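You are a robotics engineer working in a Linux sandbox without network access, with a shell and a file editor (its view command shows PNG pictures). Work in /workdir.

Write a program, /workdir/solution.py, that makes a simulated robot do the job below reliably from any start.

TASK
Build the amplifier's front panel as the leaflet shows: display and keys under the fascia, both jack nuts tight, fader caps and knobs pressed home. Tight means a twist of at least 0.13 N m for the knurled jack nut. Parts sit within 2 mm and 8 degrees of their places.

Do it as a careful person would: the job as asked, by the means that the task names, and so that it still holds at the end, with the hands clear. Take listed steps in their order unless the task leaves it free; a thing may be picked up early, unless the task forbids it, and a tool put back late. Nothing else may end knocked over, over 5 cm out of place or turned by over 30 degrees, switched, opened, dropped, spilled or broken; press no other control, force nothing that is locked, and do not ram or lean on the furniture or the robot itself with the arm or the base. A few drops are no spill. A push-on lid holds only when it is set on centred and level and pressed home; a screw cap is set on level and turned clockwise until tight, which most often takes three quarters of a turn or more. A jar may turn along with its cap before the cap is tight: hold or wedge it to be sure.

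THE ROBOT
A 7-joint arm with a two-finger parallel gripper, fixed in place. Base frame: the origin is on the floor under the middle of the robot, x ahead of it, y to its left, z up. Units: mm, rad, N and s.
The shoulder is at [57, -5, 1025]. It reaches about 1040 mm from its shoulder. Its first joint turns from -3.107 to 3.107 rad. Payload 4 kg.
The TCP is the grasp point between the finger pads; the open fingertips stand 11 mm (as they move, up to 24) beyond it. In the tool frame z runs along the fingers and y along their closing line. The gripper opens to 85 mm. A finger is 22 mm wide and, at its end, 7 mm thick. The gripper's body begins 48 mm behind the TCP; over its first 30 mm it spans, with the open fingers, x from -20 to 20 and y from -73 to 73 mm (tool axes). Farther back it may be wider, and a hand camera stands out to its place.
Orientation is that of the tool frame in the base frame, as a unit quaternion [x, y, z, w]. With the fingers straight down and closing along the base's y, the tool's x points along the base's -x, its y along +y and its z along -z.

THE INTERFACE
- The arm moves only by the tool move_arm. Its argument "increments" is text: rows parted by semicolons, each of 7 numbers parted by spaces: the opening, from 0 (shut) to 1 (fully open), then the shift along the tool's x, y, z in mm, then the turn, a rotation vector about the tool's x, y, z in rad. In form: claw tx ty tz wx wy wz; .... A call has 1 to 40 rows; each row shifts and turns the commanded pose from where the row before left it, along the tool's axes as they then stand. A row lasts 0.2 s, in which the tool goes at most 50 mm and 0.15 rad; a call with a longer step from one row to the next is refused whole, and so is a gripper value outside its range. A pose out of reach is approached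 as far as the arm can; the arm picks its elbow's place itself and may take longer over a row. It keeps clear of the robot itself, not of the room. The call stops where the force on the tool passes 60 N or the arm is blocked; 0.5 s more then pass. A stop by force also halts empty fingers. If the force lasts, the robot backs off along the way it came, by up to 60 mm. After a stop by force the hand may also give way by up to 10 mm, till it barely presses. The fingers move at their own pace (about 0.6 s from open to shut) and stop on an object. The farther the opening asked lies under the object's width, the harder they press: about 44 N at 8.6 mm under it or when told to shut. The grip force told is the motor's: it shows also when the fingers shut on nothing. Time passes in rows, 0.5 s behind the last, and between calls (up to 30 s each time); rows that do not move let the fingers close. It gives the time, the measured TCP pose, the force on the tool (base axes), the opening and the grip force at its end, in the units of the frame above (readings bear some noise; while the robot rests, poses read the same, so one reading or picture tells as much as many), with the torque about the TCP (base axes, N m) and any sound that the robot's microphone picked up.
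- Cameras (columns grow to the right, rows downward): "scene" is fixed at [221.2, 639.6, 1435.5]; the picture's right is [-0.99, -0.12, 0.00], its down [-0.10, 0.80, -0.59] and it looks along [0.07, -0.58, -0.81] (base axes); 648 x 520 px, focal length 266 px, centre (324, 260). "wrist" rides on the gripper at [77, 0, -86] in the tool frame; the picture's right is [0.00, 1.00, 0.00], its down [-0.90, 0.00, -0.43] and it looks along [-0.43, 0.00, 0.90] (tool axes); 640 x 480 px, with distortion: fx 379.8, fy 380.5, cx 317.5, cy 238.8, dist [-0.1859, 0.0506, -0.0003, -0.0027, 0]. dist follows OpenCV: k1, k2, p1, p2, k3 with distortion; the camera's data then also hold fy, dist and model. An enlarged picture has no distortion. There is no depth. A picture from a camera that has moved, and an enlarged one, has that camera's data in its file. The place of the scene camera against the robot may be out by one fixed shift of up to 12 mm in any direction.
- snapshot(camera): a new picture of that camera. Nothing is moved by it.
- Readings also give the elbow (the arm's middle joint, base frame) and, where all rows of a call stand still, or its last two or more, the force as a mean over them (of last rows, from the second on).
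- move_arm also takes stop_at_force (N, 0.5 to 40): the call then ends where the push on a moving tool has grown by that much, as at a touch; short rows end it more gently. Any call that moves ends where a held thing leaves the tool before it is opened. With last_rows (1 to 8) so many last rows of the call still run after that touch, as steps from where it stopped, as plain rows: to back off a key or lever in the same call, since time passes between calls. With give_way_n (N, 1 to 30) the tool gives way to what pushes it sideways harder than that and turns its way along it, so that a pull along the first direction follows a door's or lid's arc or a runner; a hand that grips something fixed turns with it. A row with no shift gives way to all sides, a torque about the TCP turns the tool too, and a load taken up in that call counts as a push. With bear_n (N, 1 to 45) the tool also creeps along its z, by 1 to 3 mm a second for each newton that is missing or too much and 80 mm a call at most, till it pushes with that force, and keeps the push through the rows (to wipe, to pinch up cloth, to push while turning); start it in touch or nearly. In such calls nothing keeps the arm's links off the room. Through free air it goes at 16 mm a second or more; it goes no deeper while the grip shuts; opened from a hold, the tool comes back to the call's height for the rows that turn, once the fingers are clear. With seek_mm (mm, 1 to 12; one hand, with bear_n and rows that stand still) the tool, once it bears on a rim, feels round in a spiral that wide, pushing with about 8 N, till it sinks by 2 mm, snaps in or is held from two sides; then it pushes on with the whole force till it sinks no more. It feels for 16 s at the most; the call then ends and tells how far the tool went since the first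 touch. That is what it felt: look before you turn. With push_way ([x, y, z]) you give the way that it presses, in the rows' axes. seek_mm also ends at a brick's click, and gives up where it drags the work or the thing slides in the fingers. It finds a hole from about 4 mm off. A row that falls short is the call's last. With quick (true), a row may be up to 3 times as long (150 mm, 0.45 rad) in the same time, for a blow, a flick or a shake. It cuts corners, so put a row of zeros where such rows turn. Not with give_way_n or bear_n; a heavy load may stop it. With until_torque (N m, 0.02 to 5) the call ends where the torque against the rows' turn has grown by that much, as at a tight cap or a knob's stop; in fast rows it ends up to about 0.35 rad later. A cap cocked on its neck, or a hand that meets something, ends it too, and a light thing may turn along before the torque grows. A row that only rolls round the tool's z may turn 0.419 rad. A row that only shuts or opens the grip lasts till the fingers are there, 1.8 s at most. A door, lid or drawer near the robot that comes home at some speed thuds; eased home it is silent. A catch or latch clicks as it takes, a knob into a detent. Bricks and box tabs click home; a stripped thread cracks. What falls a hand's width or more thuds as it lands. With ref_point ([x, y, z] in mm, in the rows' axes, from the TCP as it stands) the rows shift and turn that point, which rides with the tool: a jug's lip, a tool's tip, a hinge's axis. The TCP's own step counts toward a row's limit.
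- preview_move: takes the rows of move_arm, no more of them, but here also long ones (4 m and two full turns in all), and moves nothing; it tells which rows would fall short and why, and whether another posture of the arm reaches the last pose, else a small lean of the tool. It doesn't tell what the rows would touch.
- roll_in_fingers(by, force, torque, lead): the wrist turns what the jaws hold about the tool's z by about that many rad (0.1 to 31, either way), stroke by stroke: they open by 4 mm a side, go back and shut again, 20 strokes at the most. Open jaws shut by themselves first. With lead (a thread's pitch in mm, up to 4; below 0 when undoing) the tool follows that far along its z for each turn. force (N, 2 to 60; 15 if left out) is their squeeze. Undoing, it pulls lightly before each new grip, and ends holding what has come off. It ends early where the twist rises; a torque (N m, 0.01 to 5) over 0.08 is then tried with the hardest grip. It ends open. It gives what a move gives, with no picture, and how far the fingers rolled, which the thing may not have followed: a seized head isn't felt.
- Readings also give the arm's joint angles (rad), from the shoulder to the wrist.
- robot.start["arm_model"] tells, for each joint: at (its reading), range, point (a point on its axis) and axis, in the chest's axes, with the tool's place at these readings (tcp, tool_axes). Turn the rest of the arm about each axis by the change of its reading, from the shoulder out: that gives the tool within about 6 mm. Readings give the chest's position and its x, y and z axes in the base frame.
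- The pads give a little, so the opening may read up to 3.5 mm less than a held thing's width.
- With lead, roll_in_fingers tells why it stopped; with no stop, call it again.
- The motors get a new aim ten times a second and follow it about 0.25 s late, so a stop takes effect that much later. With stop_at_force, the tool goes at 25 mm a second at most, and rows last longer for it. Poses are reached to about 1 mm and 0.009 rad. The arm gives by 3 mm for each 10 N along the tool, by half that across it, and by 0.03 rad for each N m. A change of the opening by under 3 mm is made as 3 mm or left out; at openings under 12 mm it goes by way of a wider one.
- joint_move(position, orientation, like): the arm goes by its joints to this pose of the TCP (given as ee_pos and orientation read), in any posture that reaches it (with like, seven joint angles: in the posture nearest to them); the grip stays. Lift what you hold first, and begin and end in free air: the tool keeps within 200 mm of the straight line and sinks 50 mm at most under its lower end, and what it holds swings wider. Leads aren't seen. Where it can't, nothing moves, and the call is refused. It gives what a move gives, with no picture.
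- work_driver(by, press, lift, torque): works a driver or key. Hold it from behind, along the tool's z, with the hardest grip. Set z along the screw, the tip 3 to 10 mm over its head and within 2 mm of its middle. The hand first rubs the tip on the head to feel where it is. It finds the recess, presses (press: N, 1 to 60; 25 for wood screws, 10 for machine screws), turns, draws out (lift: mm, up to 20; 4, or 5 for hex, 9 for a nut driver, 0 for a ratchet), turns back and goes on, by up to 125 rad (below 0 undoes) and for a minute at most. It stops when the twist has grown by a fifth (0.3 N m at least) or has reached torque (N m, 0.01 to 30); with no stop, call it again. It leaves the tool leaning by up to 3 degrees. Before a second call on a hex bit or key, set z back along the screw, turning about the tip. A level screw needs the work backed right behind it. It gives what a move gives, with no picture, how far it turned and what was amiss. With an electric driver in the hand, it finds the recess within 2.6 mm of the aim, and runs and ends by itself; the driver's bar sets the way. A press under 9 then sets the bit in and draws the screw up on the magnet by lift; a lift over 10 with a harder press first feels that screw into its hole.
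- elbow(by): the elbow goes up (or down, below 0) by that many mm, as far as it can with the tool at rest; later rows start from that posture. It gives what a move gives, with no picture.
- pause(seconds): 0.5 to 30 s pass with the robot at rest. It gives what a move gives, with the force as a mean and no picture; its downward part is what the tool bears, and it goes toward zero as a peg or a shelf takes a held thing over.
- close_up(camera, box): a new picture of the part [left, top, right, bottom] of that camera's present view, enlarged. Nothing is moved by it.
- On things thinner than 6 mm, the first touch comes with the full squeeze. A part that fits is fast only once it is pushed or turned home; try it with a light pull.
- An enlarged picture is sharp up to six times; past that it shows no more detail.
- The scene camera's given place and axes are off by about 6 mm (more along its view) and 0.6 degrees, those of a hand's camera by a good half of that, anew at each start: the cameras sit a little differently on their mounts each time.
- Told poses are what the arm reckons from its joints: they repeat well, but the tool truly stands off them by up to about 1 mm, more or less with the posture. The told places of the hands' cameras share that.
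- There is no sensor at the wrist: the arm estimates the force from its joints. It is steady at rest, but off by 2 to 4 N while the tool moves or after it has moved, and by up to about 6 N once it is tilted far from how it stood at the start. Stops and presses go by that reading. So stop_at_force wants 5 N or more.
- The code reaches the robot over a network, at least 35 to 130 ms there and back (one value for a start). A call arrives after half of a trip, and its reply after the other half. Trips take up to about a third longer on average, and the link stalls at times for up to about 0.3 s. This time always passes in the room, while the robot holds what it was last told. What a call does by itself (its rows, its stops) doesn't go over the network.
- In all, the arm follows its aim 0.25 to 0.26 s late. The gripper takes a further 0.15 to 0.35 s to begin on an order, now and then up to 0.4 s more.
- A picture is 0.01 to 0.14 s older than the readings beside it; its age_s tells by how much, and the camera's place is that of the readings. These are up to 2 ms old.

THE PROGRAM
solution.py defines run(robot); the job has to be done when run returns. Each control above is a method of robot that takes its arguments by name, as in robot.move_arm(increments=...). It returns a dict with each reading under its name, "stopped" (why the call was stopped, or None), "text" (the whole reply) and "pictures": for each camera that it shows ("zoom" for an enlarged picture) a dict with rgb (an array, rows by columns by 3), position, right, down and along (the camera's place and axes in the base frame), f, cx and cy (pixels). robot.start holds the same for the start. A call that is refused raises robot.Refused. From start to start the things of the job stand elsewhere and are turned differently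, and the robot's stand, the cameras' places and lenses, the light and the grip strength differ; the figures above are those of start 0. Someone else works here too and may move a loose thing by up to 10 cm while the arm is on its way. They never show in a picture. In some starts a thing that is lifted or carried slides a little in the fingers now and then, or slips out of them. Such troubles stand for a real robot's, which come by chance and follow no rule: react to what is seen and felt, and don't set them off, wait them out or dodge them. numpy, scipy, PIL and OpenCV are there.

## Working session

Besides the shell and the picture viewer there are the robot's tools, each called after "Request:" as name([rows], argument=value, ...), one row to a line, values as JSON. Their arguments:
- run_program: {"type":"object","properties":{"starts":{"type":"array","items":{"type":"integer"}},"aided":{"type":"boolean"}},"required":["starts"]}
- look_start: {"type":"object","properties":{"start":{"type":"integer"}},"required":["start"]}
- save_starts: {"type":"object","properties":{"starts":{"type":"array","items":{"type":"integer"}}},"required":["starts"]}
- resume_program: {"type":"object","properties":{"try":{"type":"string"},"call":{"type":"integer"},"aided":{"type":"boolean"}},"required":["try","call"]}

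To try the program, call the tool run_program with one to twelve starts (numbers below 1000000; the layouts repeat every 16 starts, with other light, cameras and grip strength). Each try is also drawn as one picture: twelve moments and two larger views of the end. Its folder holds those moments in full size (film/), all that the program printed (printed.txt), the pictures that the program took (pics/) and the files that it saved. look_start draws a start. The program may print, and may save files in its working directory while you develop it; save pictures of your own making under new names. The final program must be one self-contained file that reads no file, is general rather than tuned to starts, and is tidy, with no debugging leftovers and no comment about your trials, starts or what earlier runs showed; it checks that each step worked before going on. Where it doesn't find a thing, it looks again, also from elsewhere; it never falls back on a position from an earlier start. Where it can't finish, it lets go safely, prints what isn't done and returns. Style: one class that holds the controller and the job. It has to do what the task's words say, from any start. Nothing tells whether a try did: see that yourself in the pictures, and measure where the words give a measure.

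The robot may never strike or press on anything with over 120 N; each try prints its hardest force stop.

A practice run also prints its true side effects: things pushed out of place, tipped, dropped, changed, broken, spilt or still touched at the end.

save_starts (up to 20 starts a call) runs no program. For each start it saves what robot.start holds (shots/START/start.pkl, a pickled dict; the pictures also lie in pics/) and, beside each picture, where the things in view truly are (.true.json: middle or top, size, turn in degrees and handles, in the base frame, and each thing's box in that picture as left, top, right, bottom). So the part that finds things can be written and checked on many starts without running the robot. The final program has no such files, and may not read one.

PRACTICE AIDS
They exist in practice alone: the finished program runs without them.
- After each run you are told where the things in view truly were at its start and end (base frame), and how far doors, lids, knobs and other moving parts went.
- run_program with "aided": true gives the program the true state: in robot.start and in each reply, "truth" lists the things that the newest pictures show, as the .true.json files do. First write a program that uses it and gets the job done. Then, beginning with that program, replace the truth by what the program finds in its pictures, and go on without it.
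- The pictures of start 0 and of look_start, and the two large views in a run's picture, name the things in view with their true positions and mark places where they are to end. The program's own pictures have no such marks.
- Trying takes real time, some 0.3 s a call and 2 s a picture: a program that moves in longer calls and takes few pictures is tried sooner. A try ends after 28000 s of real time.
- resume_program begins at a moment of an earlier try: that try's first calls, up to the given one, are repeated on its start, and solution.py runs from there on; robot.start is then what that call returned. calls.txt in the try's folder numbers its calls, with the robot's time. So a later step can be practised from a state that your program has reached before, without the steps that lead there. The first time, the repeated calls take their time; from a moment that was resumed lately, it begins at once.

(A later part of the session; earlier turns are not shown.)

```bash
cd /workdir && ls dev && wc -l dev/p*_*.py && python dev/brief.py 032 | head -150
```

```text
P_board.pkl
P_fascia.pkl
base.py
brief.py
data5.pkl
ds
e1.py
e2.py
e3.py
e4.py
e5.py
ed.py
final.py
final_v0.py
final_v1.py
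fit0.py
g1.py
g2.py
g3.py
harvest.py
lib.py
m.py
mk.sh
mkstate.py
mont.py
old_p3.txt
p1_geometry.py
p2_parts.py
p3_vision.py
p3b_find.py
p3c_room.py
p4_arm.py
p5_job.py
parts0.pkl
parts5.pkl
recal.py
ref.pkl
res.py
sh2.py
show.py
state.txt
sv
t1.py
t10.py
t11.py
t12.py
t13.py
t14.py
t15.py
t16.py
t17.py
t18.py
t19.py
t2.py
t20.py
t21.py
t22.py
t23.py
t24.py
t25.py
t26.py
t27.py
t28.py
t29.py
t3.py
t30.py
t31.py
t32.py
t4.py
t40.py
t41.py
t42.py
t43.py
t44.py
t5.py
t50.py
t51.py
t52.py
t53.py
t54.py
t55.py
t56.py
t6.py
t7.py
t8.py
t9.py
vis0.py
x1.py
x2.py
x3.py
x4.py
x5.py
x6.py
xa.py
xd.py
xe.py
xf.py
xh.py
xr.py
  177 dev/p1_geometry.py
  109 dev/p2_parts.py
  256 dev/p3_vision.py
  328 dev/p3b_find.py
  106 dev/p3c_room.py
  234 dev/p4_arm.py
  643 dev/p5_job.py
 1853 total
#### 032_start1105
0 display c30: d.74 [no plan] plan5.26 t.85 g66.0 [** call 43 move_arm None heard: thud w 85.2 [667.3, 39.6, 798.8]] [!! DROP row 18 [ 222.03 -201.36 49.76]] SURVEY new.99 new.45 new.08 ~ d.77 [no plan] plan12.59 t.62 g66.0 h.57/68 p0.3/6 d.73 [no plan] plan5.88 ~ t.74 g66.0 h.50/36 p-1.2/6 ~ d.70 plan2.24 t.62 g66.0 h.79/109 p0.9/12! chk.76/0.6
2 green c175: t.78 g14.1 [** call 186 move_arm None heard: thud w 85.2 [492.4, 462.6, 874.0]] [!! DROP row 4 [-184.41 9.79 124.96]] SURVEY new.95 new.59 new.50 tum.85/0.01 t.79 g14.1 h.96/67 p1.7/1 p0.6/11! chk.70/0.6
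6 fascia c320: g7.5 [!! DROP row 4 [-149.18 -54.55 113.56]] s.53 SURVEY g7.5 p0.3/10 ~ s.94 SURVEY
8 nut c496: t.75 g18.0 [!! DROP row 14 [115.52 -20.71 89.36]] SURVEY new.67 new.27 new.24 tum.66/0.07 ~ t.85 g18.0 h.54/41 p5.1/0 T4: T3: (71.0,792.0) (71.0,792.0) chk.59/-0.1
11 fader c683: t.99 g15.9 [** call 693 move_arm None heard: thud w 85.2 [603.1, 304.9, 873.2]] [!! DROP row 7 [ 2.07 -40. 124.16]] SURVEY new.83 new.17 ~ tum.93/0.01 t.95 g15.9 h.95/82 p2.7/0 p0.2/27! chk.66/0.3
13 fader c779: ~ t.99 g15.9 [** call 793 move_arm None heard: thud w 84.9 [562.6, 170.0, 873.5]] [!! DROP row 2 [ 57.27 -169.41 124.46]] ~ SURVEY new.76 new.19 ~ tum.92/0.00 t.98 g15.9 h.84/72 p3.8/0 p0.4/24! chk.66/0.3
15 green c891: t.86 g18.0 [** call 902 move_arm None heard: thud w 84.9 [719.4, 189.0, 874.9]] [!! DROP row 4 [165.15 -54.31 125.86]] SURVEY new.93 new.11 tum.77/0.01 t.86 g17.7 h.72/56 p7.0/2 p0.3/26! chk.85/1.1
16 red c957: t.81 g18.0 [!! DROP row 7 [ 86.03 -21.85 125.46]] SURVEY new.96 new.04 ~ tum.82/1.58 [no plan] plan6.58 t.92 g18.0 h.76/58 p-1.0/4 tum.69/1.59 [no plan] plan5.56 t.73 g17.7 h.88/49 p0.2/7 t.82 g18.0 h.73/58 p7.5/2 p-0.7/28! chk.75/0.8
17 volume c1079: t.63 g31.5 [!! DROP row 3 [162.34 16.3 124.76]] SURVEY new.91 new.45 new.43 ~ tum.80/0.02 t.72 g31.5 h.57/31 p7.8/1 p0.2/19! chk.55/0.9
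#### 032_start1106
0 display c30: [astray [ 1.9 0.71 -4.85 8.93 -58.89 -3.14] [1.389,] ~ [astray [ 13.47 1.23 -30.26 5.96 -54.65 3.54] [1.28] d.86 ~ t.89 g22.0 h.73/90 p4.4/20 p0.4/20! chk.72/0.4
1 blue c71: t.71 g14.0 [!! DROP row 6 [-107.21 -15.81 124.86]] ~ SURVEY new.94 new.03 ~ tum.63/3.10 [no plan] plan10.17 t.50 g16.8 h.41/30 p0.4/6 ~ tum.66/1.72 [no plan] plan5.62 ~ t.65 g14.4 h.47/24 p1.4/6 [astray [ -19.99 -0.72 -8.85 371.15 -119.74 1679.35] ~ t.74 g14.0 h.92/66 p1.2/0 p-0.0/10! chk.70/0.5
5 red c284: t.83 g14.0 [!! DROP row 13 [-123.8 22.21 125.86]] SURVEY new.94 new.22 ~ tum.64/1.68 [no plan] plan11.65 t.75 g18.3 ~ h.73/33 p0.9/4 ~ tum.74/1.70 [no plan] plan5.73 t.71 g14.0 h.51/26 p1.2/6 [astray [ -20.37 -1.64 -8.09 369.35 -115.78 1648.31] ~ t.78 g14.0 h.79/57 p1.6/4 p0.4/15! chk.69/0.5
6 fascia c403: g7.6 p0.7/9 s.88 SURVEY
8 nut c533: t.79 g18.1 [!! DROP row 17 [116.22 -19.96 89.76]] SURVEY new.70 new.28 new.10 ~ tum.80/0.04 plan2.05 t.63 g18.1 h.53/39 p6.8/10 T2: T2: (2.0,792.0) (1.0,792.0) chk.68/1.0
9 fader c655: t.76 g12.0 [!! DROP row 8 [ 1. -24.89 124.26]] SURVEY new.96 new.23 tum.85/1.57 [no plan] plan6.75 t.95 g12.0 h.71/61 p1.0/5 tum.89/1.57 [no plan] plan5.42 ~ t.87 g12.0 ~ h.88/72 p0.7/5 t.74 g12.0 h.80/69 p3.7/1 p-0.2/22! chk.69/0.9
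10 fader c776: t.90 g16.0 [!! DROP row 2 [ -9.94 -186.39 124.56]] ~ SURVEY new.21 ~ tum.32/2.77 t.95 g16.0 h.87/75 p2.3/1 p-0.2/16! chk.71/0.6
12 fader c880: t.93 g16.0 [** call 890 move_arm None heard: thud w 85.3 [356.8, 553.1, 872.8]] [!! DROP row 7 [ 48.45 -34.36 124.56]] SURVEY new.94 new.22 ~ tum.90/0.01 t.95 g16.0 h.80/69 p3.1/-3 p0.7/13! chk.67/0.5
16 red c1043: t.90 g18.1 [** call 1053 move_arm None heard: thud w 85.3 [462.1, 519.8, 874.0]] [!! DROP row 4 [152.45 -71.01 125.76]] SURVEY new.93 new.02 tum.86/0.01 t.88 g17.6 h.74/58 PANEL.55 p7.6/-1 p1.3/23! chk.86/1.1
17 volume c1109: t.83 g32.1 [** call 1121 move_arm None heard: thud w 85.3 [495.3, 607.0, 873.2]] [!! DROP row 2 [188.38 14.81 124.96]] SURVEY new.83 new.48 new.40 ~ tum.64/0.01 t.81 g31.6 h.47/25 p5.4/-2 p1.7/18 chk.54/1.6 p1.9/30! chk.73/0.7
#### 032_start1107
0 display c30: d.68 [no plan] plan7.42 t.74 g65.9 [** call 46 move_arm None heard: thud w 85.1 [665.0, 2.8, 829.3]] [!! DROP row 21 [ 158.76 -213.75 80.24]] SURVEY new.94 new.80 new.08 ~ d.80 [no plan] plan6.45 t.79 g65.9 h.96/102 p0.1/5 d.78 plan3.81 t.77 g65.9 h.62/81 p3.9/19 chk.80/4.4 p0.5/20! chk.78/0.3
5 red c257: t.81 g14.1 [!! DROP row 7 [-145.58 21.89 126.14]] SURVEY new.94 new.23 tum.83/0.01 t.90 g14.1 h.77/54 p1.4/10! p1.4/10! chk.76/0.5
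6 fascia c313: g7.6 p0.9/9 s.88 SURVEY
11 fader c631: t.95 g16.0 [!! DROP row 18 [ 20.94 13.33 124.34]] SURVEY new.79 new.21 tum.85/0.00 [no plan] plan3.63 t.70 g12.0 h.81/70 p0.7/4 t.97 g16.0 h.90/70 p2.2/0 p0.7/16! chk.78/0.5
13 fader c745: t.84 g16.0 [!! DROP row 2 [ 48.86 -168.45 124.44]] SURVEY new.00 new.26 new.24 ~ tum.95/1.57 [no plan] plan8.40 ~ t.87 g16.0 h.86/65 p1.3/5 t.86 g16.0 h.89/71 p2.9/1 p0.0/26! chk.80/0.7
16 red c913: t.81 g18.1 [** call 924 move_arm None heard: thud w 85.1 [751.6, 137.8, 873.4]] [!! DROP row 5 [127.76 -55.93 124.34]] ~ SURVEY new.90 new.03 ~ tum.87/0.00 t.85 g18.1 h.72/61 p7.1/-0 p-0.3/30! chk.81/1.0
17 volume c987: t.78 g31.5 [!! DROP row 8 [105.96 13.56 102.14]] SURVEY new.45 new.43 new.38 tum.71/1.59 [no plan] [!! FAILED the volume knob lies where the hand cann]
#### 032_start1108
0 display c30: d.70 [no plan] plan8.36 t.79 g66.0 [** call 46 move_arm None heard: thud w 85.2 [729.4, -71.9, 846.9]] [!! DROP row 16 [ 291.85 -195.44 98.47]] SURVEY new.93 new.67 new.18 ~ d.76 [no plan] plan7.22 t.81 g66.0 h.76/105 p0.5/6 d.84 plan2.22 t.96 g66.0 h.67/92 p4.4/14 chk.87/4.6 p1.1/13! chk.81/0.3
2 green c161: t.78 g13.9 [!! DROP row 1 [-185.66 12.35 125.07]] SURVEY new.62 new.37 new.34 tum.23/1.71 tum.21/2.76 tum.29/2.04 tum.41/1.15 t.78 g13.9 h.82/58 p1.6/0 p0.5/9! chk.61/0.5
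3 yellow c243: t.70 g13.9 [!! DROP row 11 [-69.52 -23.29 124.27]] SURVEY new.90 new.59 new.47 ~ tum.71/1.91 [no plan] plan8.17 t.67 g13.9 h.82/58 p1.1/5 tum.77/1.70 [no plan] plan5.88 t.62 g13.9 h.85/58 p1.5/6 t.78 g13.9 h.93/68 p1.7/1 p1.2/11! chk.68/0.5
4 white c356: t.61 g13.9 [** call 366 move_arm None heard: thud w 85.2 [523.1, 378.1, 873.8]] [!! DROP row 3 [-179.84 -43.21 125.37]] SURVEY new.84 new.74 new.59 tum.33/2.00 tum.33/1.99 tum.74/0.04 t.73 g13.9 h.81/59 p1.0/11! p1.0/11! chk.72/0.1
5 red c429: t.74 g13.9 [** call 442 move_arm None heard: thud w 84.8 [530.8, 463.8, 872.9]] [!! DROP row 5 [-237.52 20.25 124.47]] SURVEY new.96 new.21 tum.72/0.01 t.81 g13.9 h.90/66 p1.8/10 p1.1/15! chk.69/0.4
6 fascia c491: g7.7 [!! DROP row 6 [-142.93 -26.73 113.57]] s.48 SURVEY [no plan] PANEL.00 ~ g7.7 [** call 535 move_arm stopped in row 22: the force on the tool changed by as much as was asked; the commanded pose now lies on the row's line, as far a] s.49 SURVEY g7.7 p0.6/8 s.92 SURVEY
7 nut c609: t.80 g17.7 [!! DROP row 10 [-116.79 -21.57 89.57]] ~ SURVEY new.55 new.28 new.17 ~ tum.78/0.03 T2: T3: (-83.0,792.0) (-83.0,792.0) chk.74/-0.5
8 nut c710: t.82 g18.0 [!! DROP row 2 [-179.98 -105.06 124.67]] SURVEY new.25 new.25 new.24 ~ tum.23/2.04 tum.27/1.91 ~ tum.48/1.30 t.80 g18.0 h.64/48 p5.7/-5 Tno T3: T3: (-90.0,792.0) (-90.0,792.0) chk.63/-0.8
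11 fader c912: t.92 g16.0 [!! DROP row 10 [23.24 12.73 93.77]] SURVEY new.70 new.35 new.24 ~ tum.89/0.01 [no plan] plan4.06 t.81 g12.1 h.90/77 p0.5/6 t.90 g16.0 h.95/82 p3.9/0 p0.2/18! chk.80/0.1
12 fader c997: t.95 g16.0 [!! DROP row 12 [45.49 20.51 94.57]] SURVEY new.51 new.21 tum.89/0.00 chk.70/1.6 p0.9/18! chk.77/0.2
13 fader c1055: t.90 g16.0 [** call 1068 move_arm None heard: thud w 85.2 [612.1, 100.6, 874.0]] [!! DROP row 3 [ 85.52 -165.02 125.57]] SURVEY new.86 new.28 new.26 ~ tum.94/0.00 t.87 g16.0 h.97/83 p3.8/1 p0.4/17! chk.77/0.3
15 green c1156: t.72 g18.0 [!! DROP row 6 [136.85 -40.18 124.87]] SURVEY new.85 new.27 new.06 ~ tum.62/1.59 [no plan] plan6.78 t.78 g17.7 h.70/53 p-1.5/5 tum.86/1.57 [no plan] plan5.38 ~ t.90 g17.7 h.79/60 p0.3/5 t.77 g18.0 h.78/65 p7.6/1 p0.4/18! chk.83/0.8
17 volume c1302: t.56 g31.6 [!! DROP row 0 [241.55 14.82 125.57]] ~ SURVEY new.42 new.40 new.35 ~ tum.41/1.84 ~ tum.47/1.20 tum.36/1.25 tum.23/1.19 t.74 g31.6 h.54/27 p5.1/5 p1.5/20 chk.56/-0.1 p2.1/22! chk.56/-0.5
#### 032_start1109
5 red c174: t.76 g13.9 [** call 184 move_arm None heard: thud w 85.1 [476.0, 433.2, 873.3]] [!! DROP row 3 [-266.83 20.75 124.99]] ~ SURVEY new.00 new.21 tum.86/0.01 t.73 g13.9 h.93/66 p1.9/10 p0.9/15! chk.66/0.5
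6 fascia c235: g7.6 [!! DROP row 6 [-147.08 -29.49 113.19]] s.51 SURVEY ~ SURVEY ~ SURVEY SURVEY
#### 032_start1110
0 display c30: d.86 t.96 g22.0 [!! DROP row 16 [-107. -51.81 123.68]] ~ SURVEY new.93 new.21 ~ d.85 plan8.02 t.80 g66.1 h.56/77 p1.1/18! chk.60/0.8
1 blue c95: t.70 g14.0 [!! DROP row 2 [-209.79 7.04 124.88]] SURVEY new.07 ~ tum.33/1.26 t.70 g14.0 h.82/60 p0.9/5 p-0.1/17! chk.70/0.6
6 fascia c278: g7.7 p1.1/8 s.85 SURVEY
8 nut c412: t.73 g17.5 [!! DROP row 15 [114.86 -19.45 125.18]] SURVEY new.72 new.31 new.11 ~ tum.74/0.05 t.82 g17.8 h.55/41 p6.4/12 T2: T3: (-91.0,792.0) (-92.0,792.0) chk.74/0.2
10 fader c561: ~ t.98 g16.1 [!! DROP row 1 [ -49.52 -197.52 124.58]] ~ SURVEY new.17 ~ tum.39/2.69 t1.00 g16.1 h.79/68 p2.3/2 p0.2/24! chk.71/0.4
12 fader c662: t1.00 g16.1 [!! DROP row 11 [47.47 19.73 94.88]] SURVEY new.95 new.16 ~ tum.87/1.57 [no plan] plan8.39 t.78 g11.9 h.79/68 p1.5/6 t.99 g16.1 h.84/72 p2.7/1 p0.6/25! chk.77/0.4
15 green c812: t.88 g17.8 [!! DROP row 0 [281.26 -69.88 124.88]] SURVEY new.05 ~ tum.27/1.65 t.87 g17.5 h.72/57 p5.4/1 p0.6/16! chk.90/1.1
16 red c885: t.87 g17.5 [** call 895 move_arm None heard: thud w 85.0 [455.7, 457.1, 872.7]] [!! DROP row 5 [130.06 -57.51 124.88]] SURVEY new.92 new.03 ~ tum.72/1.59 [no plan] plan6.96 t.59 g17.8 [** call 930 move_arm stopped in row 7: the held thing left the tool; the commanded pose is now the measured one heard: thud w 0.0 [504.1, 373.6, 873.2] SURVEY new.92 new.03 ~ tum.65/1.58 [no plan] plan5.28 t.87 g17.8 h.72/55 p0.8/4 t.78 g17.8 h.69/56 p7.2/1 p0.7/23! chk.92/1.0
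17 volume c1000: t.75 g31.8 [** call 1010 move_arm None heard: thud w 85.0 [467.2, 530.1, 872.6]] [!! DROP row 4 [133.43 16.35 124.78]] SURVEY new.56 new.48 new.42 ~ tum.71/1.56 [no plan] plan6.54 t.63 g31.8 [** call 1046 move_arm stopped in row 13: the held thing left the tool; the commanded pose is now the measured one w 0.0 [541.7, 337.1, 852.7]] SURVEY new.78 new.48 new.41 ~ tum.70/1.59 [no plan] plan4.96 ~ t.69 g31.8 h.67/39 p0.9/6 t.78 g31.5 h.48/27 p7.1/1 p2.3/18 chk.57/2.6 p1.7/29! PANEL.52 chk.58/0.8
#### 032_start1111
3 yellow c114: t.79 g14.0 h.75/56 [SLID] p1.9/9 p0.7/14! chk.68/0.6
6 fascia c197: g7.6 [!! DROP row 7 [-154.28 -22.09 113.78]] s.48 SURVEY g7.6 p0.6/8 s.92 SURVEY
8 nut c367: ~ t.77 g17.6 [** call 380 move_arm None heard: thud w 85.3 [668.8, 191.5, 872.4]] [!! DROP row 11 [ 59.3 -39.03 123.78]] SURVEY new.67 new.26 new.14 ~ tum.69/3.13 [no plan] plan12.56 t.64 g17.6 h.73/54 p0.5/5 tum.70/1.58 [no plan] plan7.62 ~ t.94 g17.6 h.79/27 p0.0/4 [astray [ -21.59 -1.05 -10.69 384.15 -113.37 1775.2] ~ t.73 g18.1 h.63/47 p5.8/11 T2: Tno T3: T2: (144.0,792.0) (143.0,792.0) chk.79/0.6
9 fader c553: t.90 g12.0 [!! DROP row 8 [-25.6 25.8 124.38]] SURVEY new.96 new.28 new.28 tum.93/1.58 [no plan] plan6.86 t.73 g12.0 h.86/74 p-0.0/5 tum.91/1.57 [no plan] plan5.51 ~ t.86 g12.0 ~ [** call 631 move_arm stopped in row 4: the held thing left the tool; the commanded pose is now the measured one heard: thud w 0.0 [515.9, 165.9, 863.5] ~ SURVEY new.96 new.13 ~ tum.94/1.57 [no plan] plan5.80 t.98 g12.0 h.88/73 p0.1/7 t.79 g12.0 h.80/69 p4.0/-1 p-0.1/25! chk.77/0.5
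10 fader c709: t.97 g16.0 [** call 722 move_arm None heard: thud w 85.3 [572.4, 173.6, 873.7]] [!! DROP row 4 [ -0.53 -116.77 125.08]] SURVEY new.82 new.20 ~ tum.93/0.00 t1.00 g16.0 h.88/76 p2.8/0 p1.0/17! chk.70/0.5
11 fader c774: t.98 g16.0 [!! DROP row 0 [ 105.46 -210.7 125.08]] SURVEY new.22 tum.45/1.59 t1.00 g16.0 h.84/72 p2.5/-0 p0.4/16! chk.69/0.4
12 fader c836: t.97 g16.0 [** call 846 move_arm None heard: thud w 85.3 [664.6, 203.1, 873.6]] [!! DROP row 7 [ 49.07 -33.51 124.98]] SURVEY new.85 new.19 ~ tum.93/0.00 t.88 g16.0 h.88/76 p3.9/1 p0.2/28! chk.67/0.4
16 red c1004: t.87 g18.1 [!! DROP row 2 [ 196.8 -102.18 124.98]] SURVEY new.28 new.02 tum.84/0.00 t.86 g17.6 h.75/61 p7.2/1 p0.6/20! chk.82/1.1
17 volume c1072: t.66 g32.1 [** call 1082 move_arm None heard: thud w 85.3 [782.0, 164.5, 873.7]] [!! DROP row 3 [161.95 15.31 125.08]] SURVEY new.65 new.45 new.41 ~ tum.74/0.03 t.66 g32.1 h.60/32 p7.9/3 p2.3/19 chk.57/0.9 p1.3/28! chk.55/0.8
#### 032_start1113
0 display c30: d.78 plan2.39 t.85 g21.9 [!! DROP row 8 [-109.97 -77.85 124.76]] SURVEY new.95 new.44 new.10 ~ d.71 plan5.06 t.94 g65.9 h.90/99 p4.2/17 chk.80/4.4 p0.3/18! chk.75/0.2
1 blue c110: t.81 g14.0 [** call 122 move_arm None heard: thud w 85.3 [605.3, 339.3, 872.9]] [!! DROP row 4 [-158.11 -3.75 124.26]] SURVEY new.94 new.05 tum.77/0.01 t.81 g14.0 h.88/64 p1.2/4 p0.3/10! chk.67/0.5
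5 red c255: t.81 g14.0 [!! DROP row 12 [-137.7 22.36 124.06]] SURVEY new.97 new.24 tum.85/0.01 t.84 g14.0 h.86/63 p1.7/4 p0.5/14! chk.71/0.5
6 fascia c313: g7.6 p0.7/7 s.86 SURVEY
7 nut c361: t.85 g18.1 [!! DROP row 2 [-195.74 -87.28 125.06]] SURVEY new.12 ~ tum.27/1.63 t.74 g18.1 h.63/47 p5.7/1 T2: T2: (-76.0,792.0) (-77.0,792.0) chk.74/0.0
11 fader c666: t.91 g15.9 [!! DROP row 1 [ -13.63 -183.83 124.66]] SURVEY new.23 ~ tum.46/1.49 t.94 g15.9 h.87/75 p2.4/-0 p0.4/16! chk.66/0.3
13 fader c769: t.84 g15.9 [** call 782 move_arm None heard: thud w 85.3 [714.7, 147.3, 873.7]] [!! DROP row 6 [ 56.35 -56.88 125.06]] SURVEY new.86 new.29 new.28 ~ tum.88/0.02 t.95 g15.9 [astray [ -14.43 -110.7 -26.86 944.42 14.78 2793.88] ~ [astray [ -33.92 -96.55 -88.41 694.46 211.53 2435.7] h.89/74 [astray [ -36.47 -93.66 -95.89 653.99 219.96 2330.8] [astray [ -33.24 -90.59 -91.43 606.55 225.93 2222.2] [astray [ -29.13 -85.83 -84.3 547.33 239.69 2062.52] [astray [ -23.82 -75.68 -71.85 439.43 243.47 1780.2] p24.4/-2 [astray [ 114.38 -523.48 21.98 29.79 399.74 1735.59] h.90/75 ~ h.82/68 p0.4/7 [astray [ -60.39 4.89 -0.79 48.48 -142.47 210.73] [] ~
#### 032_start1114
0 display c30: d.86 ~ t.85 g22.0 [** call 46 move_arm None heard: thud w 85.2 [468.7, -161.6, 873.0]] [!! DROP row 17 [-175.95 -53.75 124.83]] SURVEY new.94 new.10 d.73 plan6.14 t.72 g66.0 h.97/134 p4.1/16 chk.78/3.9 p1.4/15! chk.80/0.3
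1 blue c108: t.74 g14.0 [!! DROP row 7 [-81.6 -22.74 124.63]] SURVEY new.99 new.03 ~ tum.72/1.70 [no plan] plan7.45 ~ t.63 g14.5 h.74/53 p0.8/7 t.73 g14.0 h.89/62 p1.7/-1 p0.4/11! chk.67/0.5
2 green c197: t.78 g14.0 [!! DROP row 6 [-56.29 -22.75 124.83]] ~ SURVEY new.96 new.09 ~ tum.71/1.69 [no plan] [!! FAILED the key cap lies where the hand cannot t]
3 yellow c236: SURVEY new.34 new.24 ~ tum.51/1.14 ~ tum.41/1.55 t.73 g14.0 [!! DROP row 4 [-171.18 -30.1 124.03]] SURVEY new.91 new.36 new.27 ~ tum.59/1.65 [no plan] plan8.95 t.65 g18.0 h.52/49 p0.1/6 SURVEY new.80 new.35 new.23 tum.65/1.70 [no plan] plan5.36 ~ t.76 g14.0 h.77/53 p0.8/6 t.70 g14.0 h.94/64 p1.5/1 p0.5/13! chk.66/0.6
4 white c398: t.69 g14.0 [!! DROP row 7 [-109.32 -24.63 124.43]] ~ SURVEY new.96 new.26 new.20 ~ tum.73/1.70 [no plan] plan9.10 t.81 g14.0 h.72/51 p0.1/6 tum.66/1.66 [no plan] plan5.60 t.76 g14.5 h.57/29 p1.2/5 t.67 g14.0 h.90/64 p1.4/1 p0.1/11! chk.68/0.5
6 fascia c542: g7.5 [!! DROP row 4 [-152.23 -56.86 114.43]] s.47 SURVEY ~ g7.5 p0.8/10 s.91 SURVEY PANEL.34 g7.5 p4.5/8 p5.1/7 p5.0/9 p4.5/10 ~ s.94 SURVEY PANEL.30 g7.5 p4.8/9 p5.0/8 p4.4/8 p4.7/10 s.93 ~ SURVEY PANEL.31 g7.5 p4.6/9 p5.3/8 p4.8/9 p4.4/9 ~ s.93
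#### 032_start1117
3 yellow c127: t.72 g14.0 [** call 138 move_arm None heard: thud w 85.2 [520.4, 334.2, 873.2]] [!! DROP row 7 [-147.58 -29.2 125.06]] SURVEY new.94 new.69 new.44 ~ tum.73/1.71 [no plan] plan7.00 t.50 g14.0 h.71/46 p2.7/5 t.89 g14.0 h.94/65 p2.2/10 p1.3/14! chk.66/0.5
5 red c236: t.70 g14.0 [!! DROP row 16 [-124.21 20.75 84.76]] SURVEY new.68 new.24 ~ tum.81/0.03 chk.62/1.8 p1.1/11! chk.66/0.4
6 fascia c289: g7.5 [** call 300 move_arm stopped in row 6: the held thing left the tool; the commanded pose is now the measured one w 0.0 [423.2, 253.2, 863.1]] s.50 SURVEY g7.5 [!! DROP row 7 [-154.74 -34.09 114.46]] s.29 ~ SURVEY PANEL.29 g7.5 p0.3/8 ~ s.93 SURVEY
8 nut c485: t.77 g17.6 [** call 496 move_arm stopped in row 11: the held thing left the tool; the commanded pose is now the measured one heard: thud w 0.0 [530.2, 253.5, 873.] [!! DROP row 12 [-80.24 -74.05 125.46]] SURVEY new.66 new.27 new.27 ~ tum.75/0.02 t.75 g17.6 h.54/40 p6.1/10 T3: T3: (81.0,792.0) (80.0,792.0) chk.75/0.2
9 fader c605: t.81 g12.0 [!! DROP row 6 [ 28.62 -74.34 125.06]] SURVEY new.85 new.20 tum.94/0.01 t.87 g12.0 h.92/79 p4.1/-3 p0.7/20! chk.80/0.4
10 fader c665: t.97 g16.0 [** call 678 move_arm stopped in row 12: the held thing left the tool; the commanded pose is now the measured one heard: thud w 0.0 [629.8, 247.7, 872.] SURVEY new.95 new.26 new.20 ~ tum.93/1.57 [no plan] plan6.92 t.85 g12.0 h.59/32 p1.2/5 tum.95/1.57 [no plan] plan5.41 ~ t.93 g12.0 h.90/75 p0.3/6 t.85 g16.0 h.93/80 p2.0/-1 p0.2/20! chk.76/0.4
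13 fader c837: t.92 g16.0 [** call 848 move_arm None heard: thud w 84.8 [596.3, 178.2, 872.6]] [!! DROP row 6 [ 20.34 -73.06 124.46]] SURVEY new.85 new.19 ~ tum.94/0.00 t.99 g16.0 h.87/75 p3.2/0 p1.1/16! chk.73/0.3
16 red c976: t.86 g17.9 [** call 986 move_arm None heard: thud w 85.2 [688.6, 26.0, 872.8]] [!! DROP row 2 [ 195.91 -102.14 124.66]] SURVEY new.93 new.04 ~ tum.79/0.01 t.84 g17.9 h.76/61 p7.3/1 p1.1/20! chk.85/1.1
17 volume c1040: t.75 g31.2 [!! DROP row 4 [133.11 19.27 124.66]] SURVEY new.63 new.47 new.43 ~ tum.75/0.00 t.74 g32.0 h.59/32 p15.7/10 h.59/32 p15.8/10 p15.7/10 p15.6/9 p15.8/9 p15.6/10 p15.8/12 p15.8/11 h.57/31 p16.0/10 p15.8/10 p15.9/10 p16.0/11 p15.9/11 p15.6/10 p15.8/10 h.59/32 p0.9/5 t.76 g32.0 h.64/36 p14.8/9 h.48/27 p15.0/12 p14.9/11 p14.9/10 p15.0/9 p14.9/10 p14.9/10 p14.9/10 h.62/35 p15.2/12 p15.2/10 p14.9/10 p15.0/11 p14.8/11 p15.0/10 p14.9/10 h.46/26 p0.2/7 t.73 g31.6 h.54/30 p14.9/9 h.61/34 p14.8/10 p14.8/9 p15.0/9 p14.9/11 p14.9/9 p14.9/12 p14.8/10 h.66/37 p14.9/10 p14.7/11 p14.9/10 p14.9/10 p14.9/10 p15.1/10 p14.8/9 h.52/29 p0.1/7 t.72 g31.6 h.61/34 p14.8/10 h.62/35 p14.9/9 p1
#### 032_start1118
0 display c30: d.79 t.88 g22.0 [** call 46 move_arm None heard: thud, thud w 85.1 [340.0, 330.9, 873.6]] [!! DROP row 2 [-229.35 -231.4 124.56]] SURVEY new.42 new.08 d.29 ~ d.49 [no plan] plan12.00 t.43 g0.0 SURVEY new.40 new.10 d.29 ~ d.44 d.28 ~ SURVEY new.59 new.51 new.49 d.32 ~ d.33 ~ d.45 ~ d.48 [no plan] plan11.89 t.32 SURVEY new.43 new.09 d.38 ~ d.47 [no plan] plan11.90 t.32 SURVEY new.40 new.09 d.36 d.49 [no plan] plan11.88 t.30 SURVEY new.41 new.08 d.27 d.38 d.28 ~ SURVEY new.61 new.55 new.45 d.31 ~ d.35 d.26 ~ d.49 [no plan] plan11.89 t.32 SURVEY new.42 new.08 d.27 d.47 [no plan] plan9.75 t.36 SURVEY new.42 new.16 d.23 d.47 [no plan]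 plan10.35 ~ t.32 ~ SURVEY new.42 new.07 d.30 ~ d
1 blue c656: SURVEY new.06 ~ tum.26/3.12 t.71 g14.1 h.88/61 p1.6/1 p0.5/13! chk.67/0.8
2 green c709: t.71 g14.1 [!! DROP row 5 [-80.94 -14.98 123.76]] SURVEY new.93 new.63 new.41 ~ tum.76/0.01 t.69 g14.1 h.96/68 p1.7/9 p0.6/14! chk.69/0.8
4 white c802: t.72 g14.1 [!! DROP row 10 [-70.64 -25.33 124.76]] SURVEY new.69 new.50 new.33 tum.15/1.56 ~ tum.60/1.69 [no plan] plan5.93 t.80 g14.1 h.82/61 p0.8/7 t.67 g14.1 h.88/59 p1.4/3 p0.4/13! chk.78/0.7
6 fascia c928: g7.6 p0.6/10 s.95 SURVEY
9 fader c1172: t.99 g16.0 [** call 1183 move_arm None heard: thud w 85.1 [488.4, 285.9, 874.1]] [!! DROP row 2 [ -93.41 -158.43 125.06]] SURVEY new.76 new.18 ~ tum.88/0.00 t.99 g16.0 h.90/77 p3.3/1 p0.3/28! chk.83/0.5
10 fader c1242: t.98 g16.0 [** call 1254 move_arm None heard: thud w 85.1 [619.7, 208.8, 873.9]] [!! DROP row 5 [ 53.99 -120.32 124.86]] SURVEY new.83 new.22 tum.91/0.01 t.90 g16.0 h.85/73 p3.5/2 p0.2/17! chk.70/0.5
11 fader c1305: t1.00 g16.0 [** call 1315 move_arm None heard: thud w 85.1 [486.0, 248.1, 874.0]] [!! DROP row 2 [ -68.3 -186.56 124.96]] SURVEY new.19 tum.43/1.58 ~ t.99 g16.0 h.91/78 p2.5/-1 p0.4/18! chk.76/0.4
13 fader c1402: t.95 g16.0 [** call 1414 move_arm None heard: thud w 85.1 [517.8, 262.4, 874.4]] [!! DROP row 2 [ -55.85 -154.29 125.36]] SURVEY new.79 new.23 ~ tum.85/0.03 t.95 g16.0 ~ h.83/69 p2.7/1 p0.6/22! chk.76/0.7
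14 blue c1473: t.76 g17.5 h.83/68 p7.3/1 p1.0/31 chk.86/2.3 p0.7/31! chk.80/1.1
15 green c1533: t.76 g17.5 [!! DROP row 0 [300.79 -81.72 123.86]] SURVEY new.16 ~ tum.25/1.29 t.71 g17.9 h.79/66 p5.9/2 p0.2/30! chk.75/1.2
17 volume c1649: t.67 g31.9 h.45/22 p14.7/11 h.51/25 p14.8/10 p14.7/10 p14.7/10 p6.2/4 p0.2/18 chk.39/1.7 p1.6/32! chk.77/0.3
#### 032_start1119
0 display c30: d.84 t.95 g21.8 [** call 46 move_arm None heard: thud w 85.0 [473.7, 101.5, 873.4]] [!! DROP row 3 [-271.08 -49.12 124.46]] SURVEY new.93 new.28 new.09 d.79 [no plan] plan8.39 t.80 g65.9 h.69/107 p0.5/4 d.75 [no plan] plan6.73 ~ t.86 g65.9 h.62/85 p0.7/4 ~ d.77 plan2.17 t.81 g65.9 h.70/96 p4.4/20 chk.79/5.0 p0.0/26! chk.83/0.3
1 blue c159: t.79 g14.0 [!! DROP row 4 [-158.59 -4.2 125.36]] SURVEY new.95 new.02 tum.75/1.70 [no plan] plan5.70 ~ t.57 g14.0 ~ h.57/29 [SLID] p4.0/4 ~ [astray [-0.26 -2.21 12.75 0.45 -1.93 19.1 ] [-1.45] t.72 g14.0 h.85/62 p1.5/1 p0.4/15! chk.60/0.5
2 green c248: t.83 g14.0 [!! DROP row 2 [-159.67 5.81 125.46]] SURVEY new.51 new.14 tum.38/1.91 ~ tum.40/3.08 t.87 g14.0 h.95/69 p1.6/3 p0.5/13! chk.55/0.5
6 fascia c403: g7.4 p0.4/8 s.93 SURVEY
8 nut c549: t.71 g17.9 [!! DROP row 15 [116.11 -21.19 122.56]] SURVEY new.68 new.23 ~ tum.73/0.05 t.72 g17.6 h.56/42 p6.5/12 T2: T2: (-76.0,792.0) (-77.0,792.0) chk.84/0.3
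15 green c852: t.85 g17.9 [!! DROP row 0 [289.28 -75.19 125.16]] ~ SURVEY new.04 ~ tum.32/1.92 t.87 g17.9 h.78/62 p7.5/2 p0.4/25! chk.85/1.0
17 volume c958: t.76 g31.6 [!! DROP row 7 [111.13 19.14 100.16]] SURVEY new.88 new.41 new.38 ~ tum.75/1.58 [no plan] plan8.45 ~ t.36 ~ SURVEY new.87 new.40 new.38 ~ tum.70/1.57 [no plan] plan10.46 ~ t.49 g31.6 h.43/24 p0.8/8 ~ tum.66/1.56 [no plan] plan5.04 ~ t.67 g31.6 h.79/46 p1.0/4 t.70 g31.6 h.71/40 p14.9/10 h.64/36 p14.9/10 p14.7/12 p14.9/12 p14.8/12 p14.6/12 p14.6/12 p14.7/10 h.68/38 p14.8/11 p14.7/12 p15.0/11 p14.7/11 p14.7/11 p14.8/10 p14.7/12 h.61/34 p0.4/7 t.73 g31.6 h.73/41 p14.8/10 h.73/41 p14.8/10 p14.7/12 p15.0/11 p14.8/11 p14.5/11 p14.9/10 p14.8/10 h.68/38 p14.8/11 p14.9/12 p14.8/11 p14.7/10 p14.6/10 p14.7/11 p14.6/11 h.62/35 p0.2/8 t.71 g31.2 h.70/39 p14.9/10 h.70/39 p14.7/10
```

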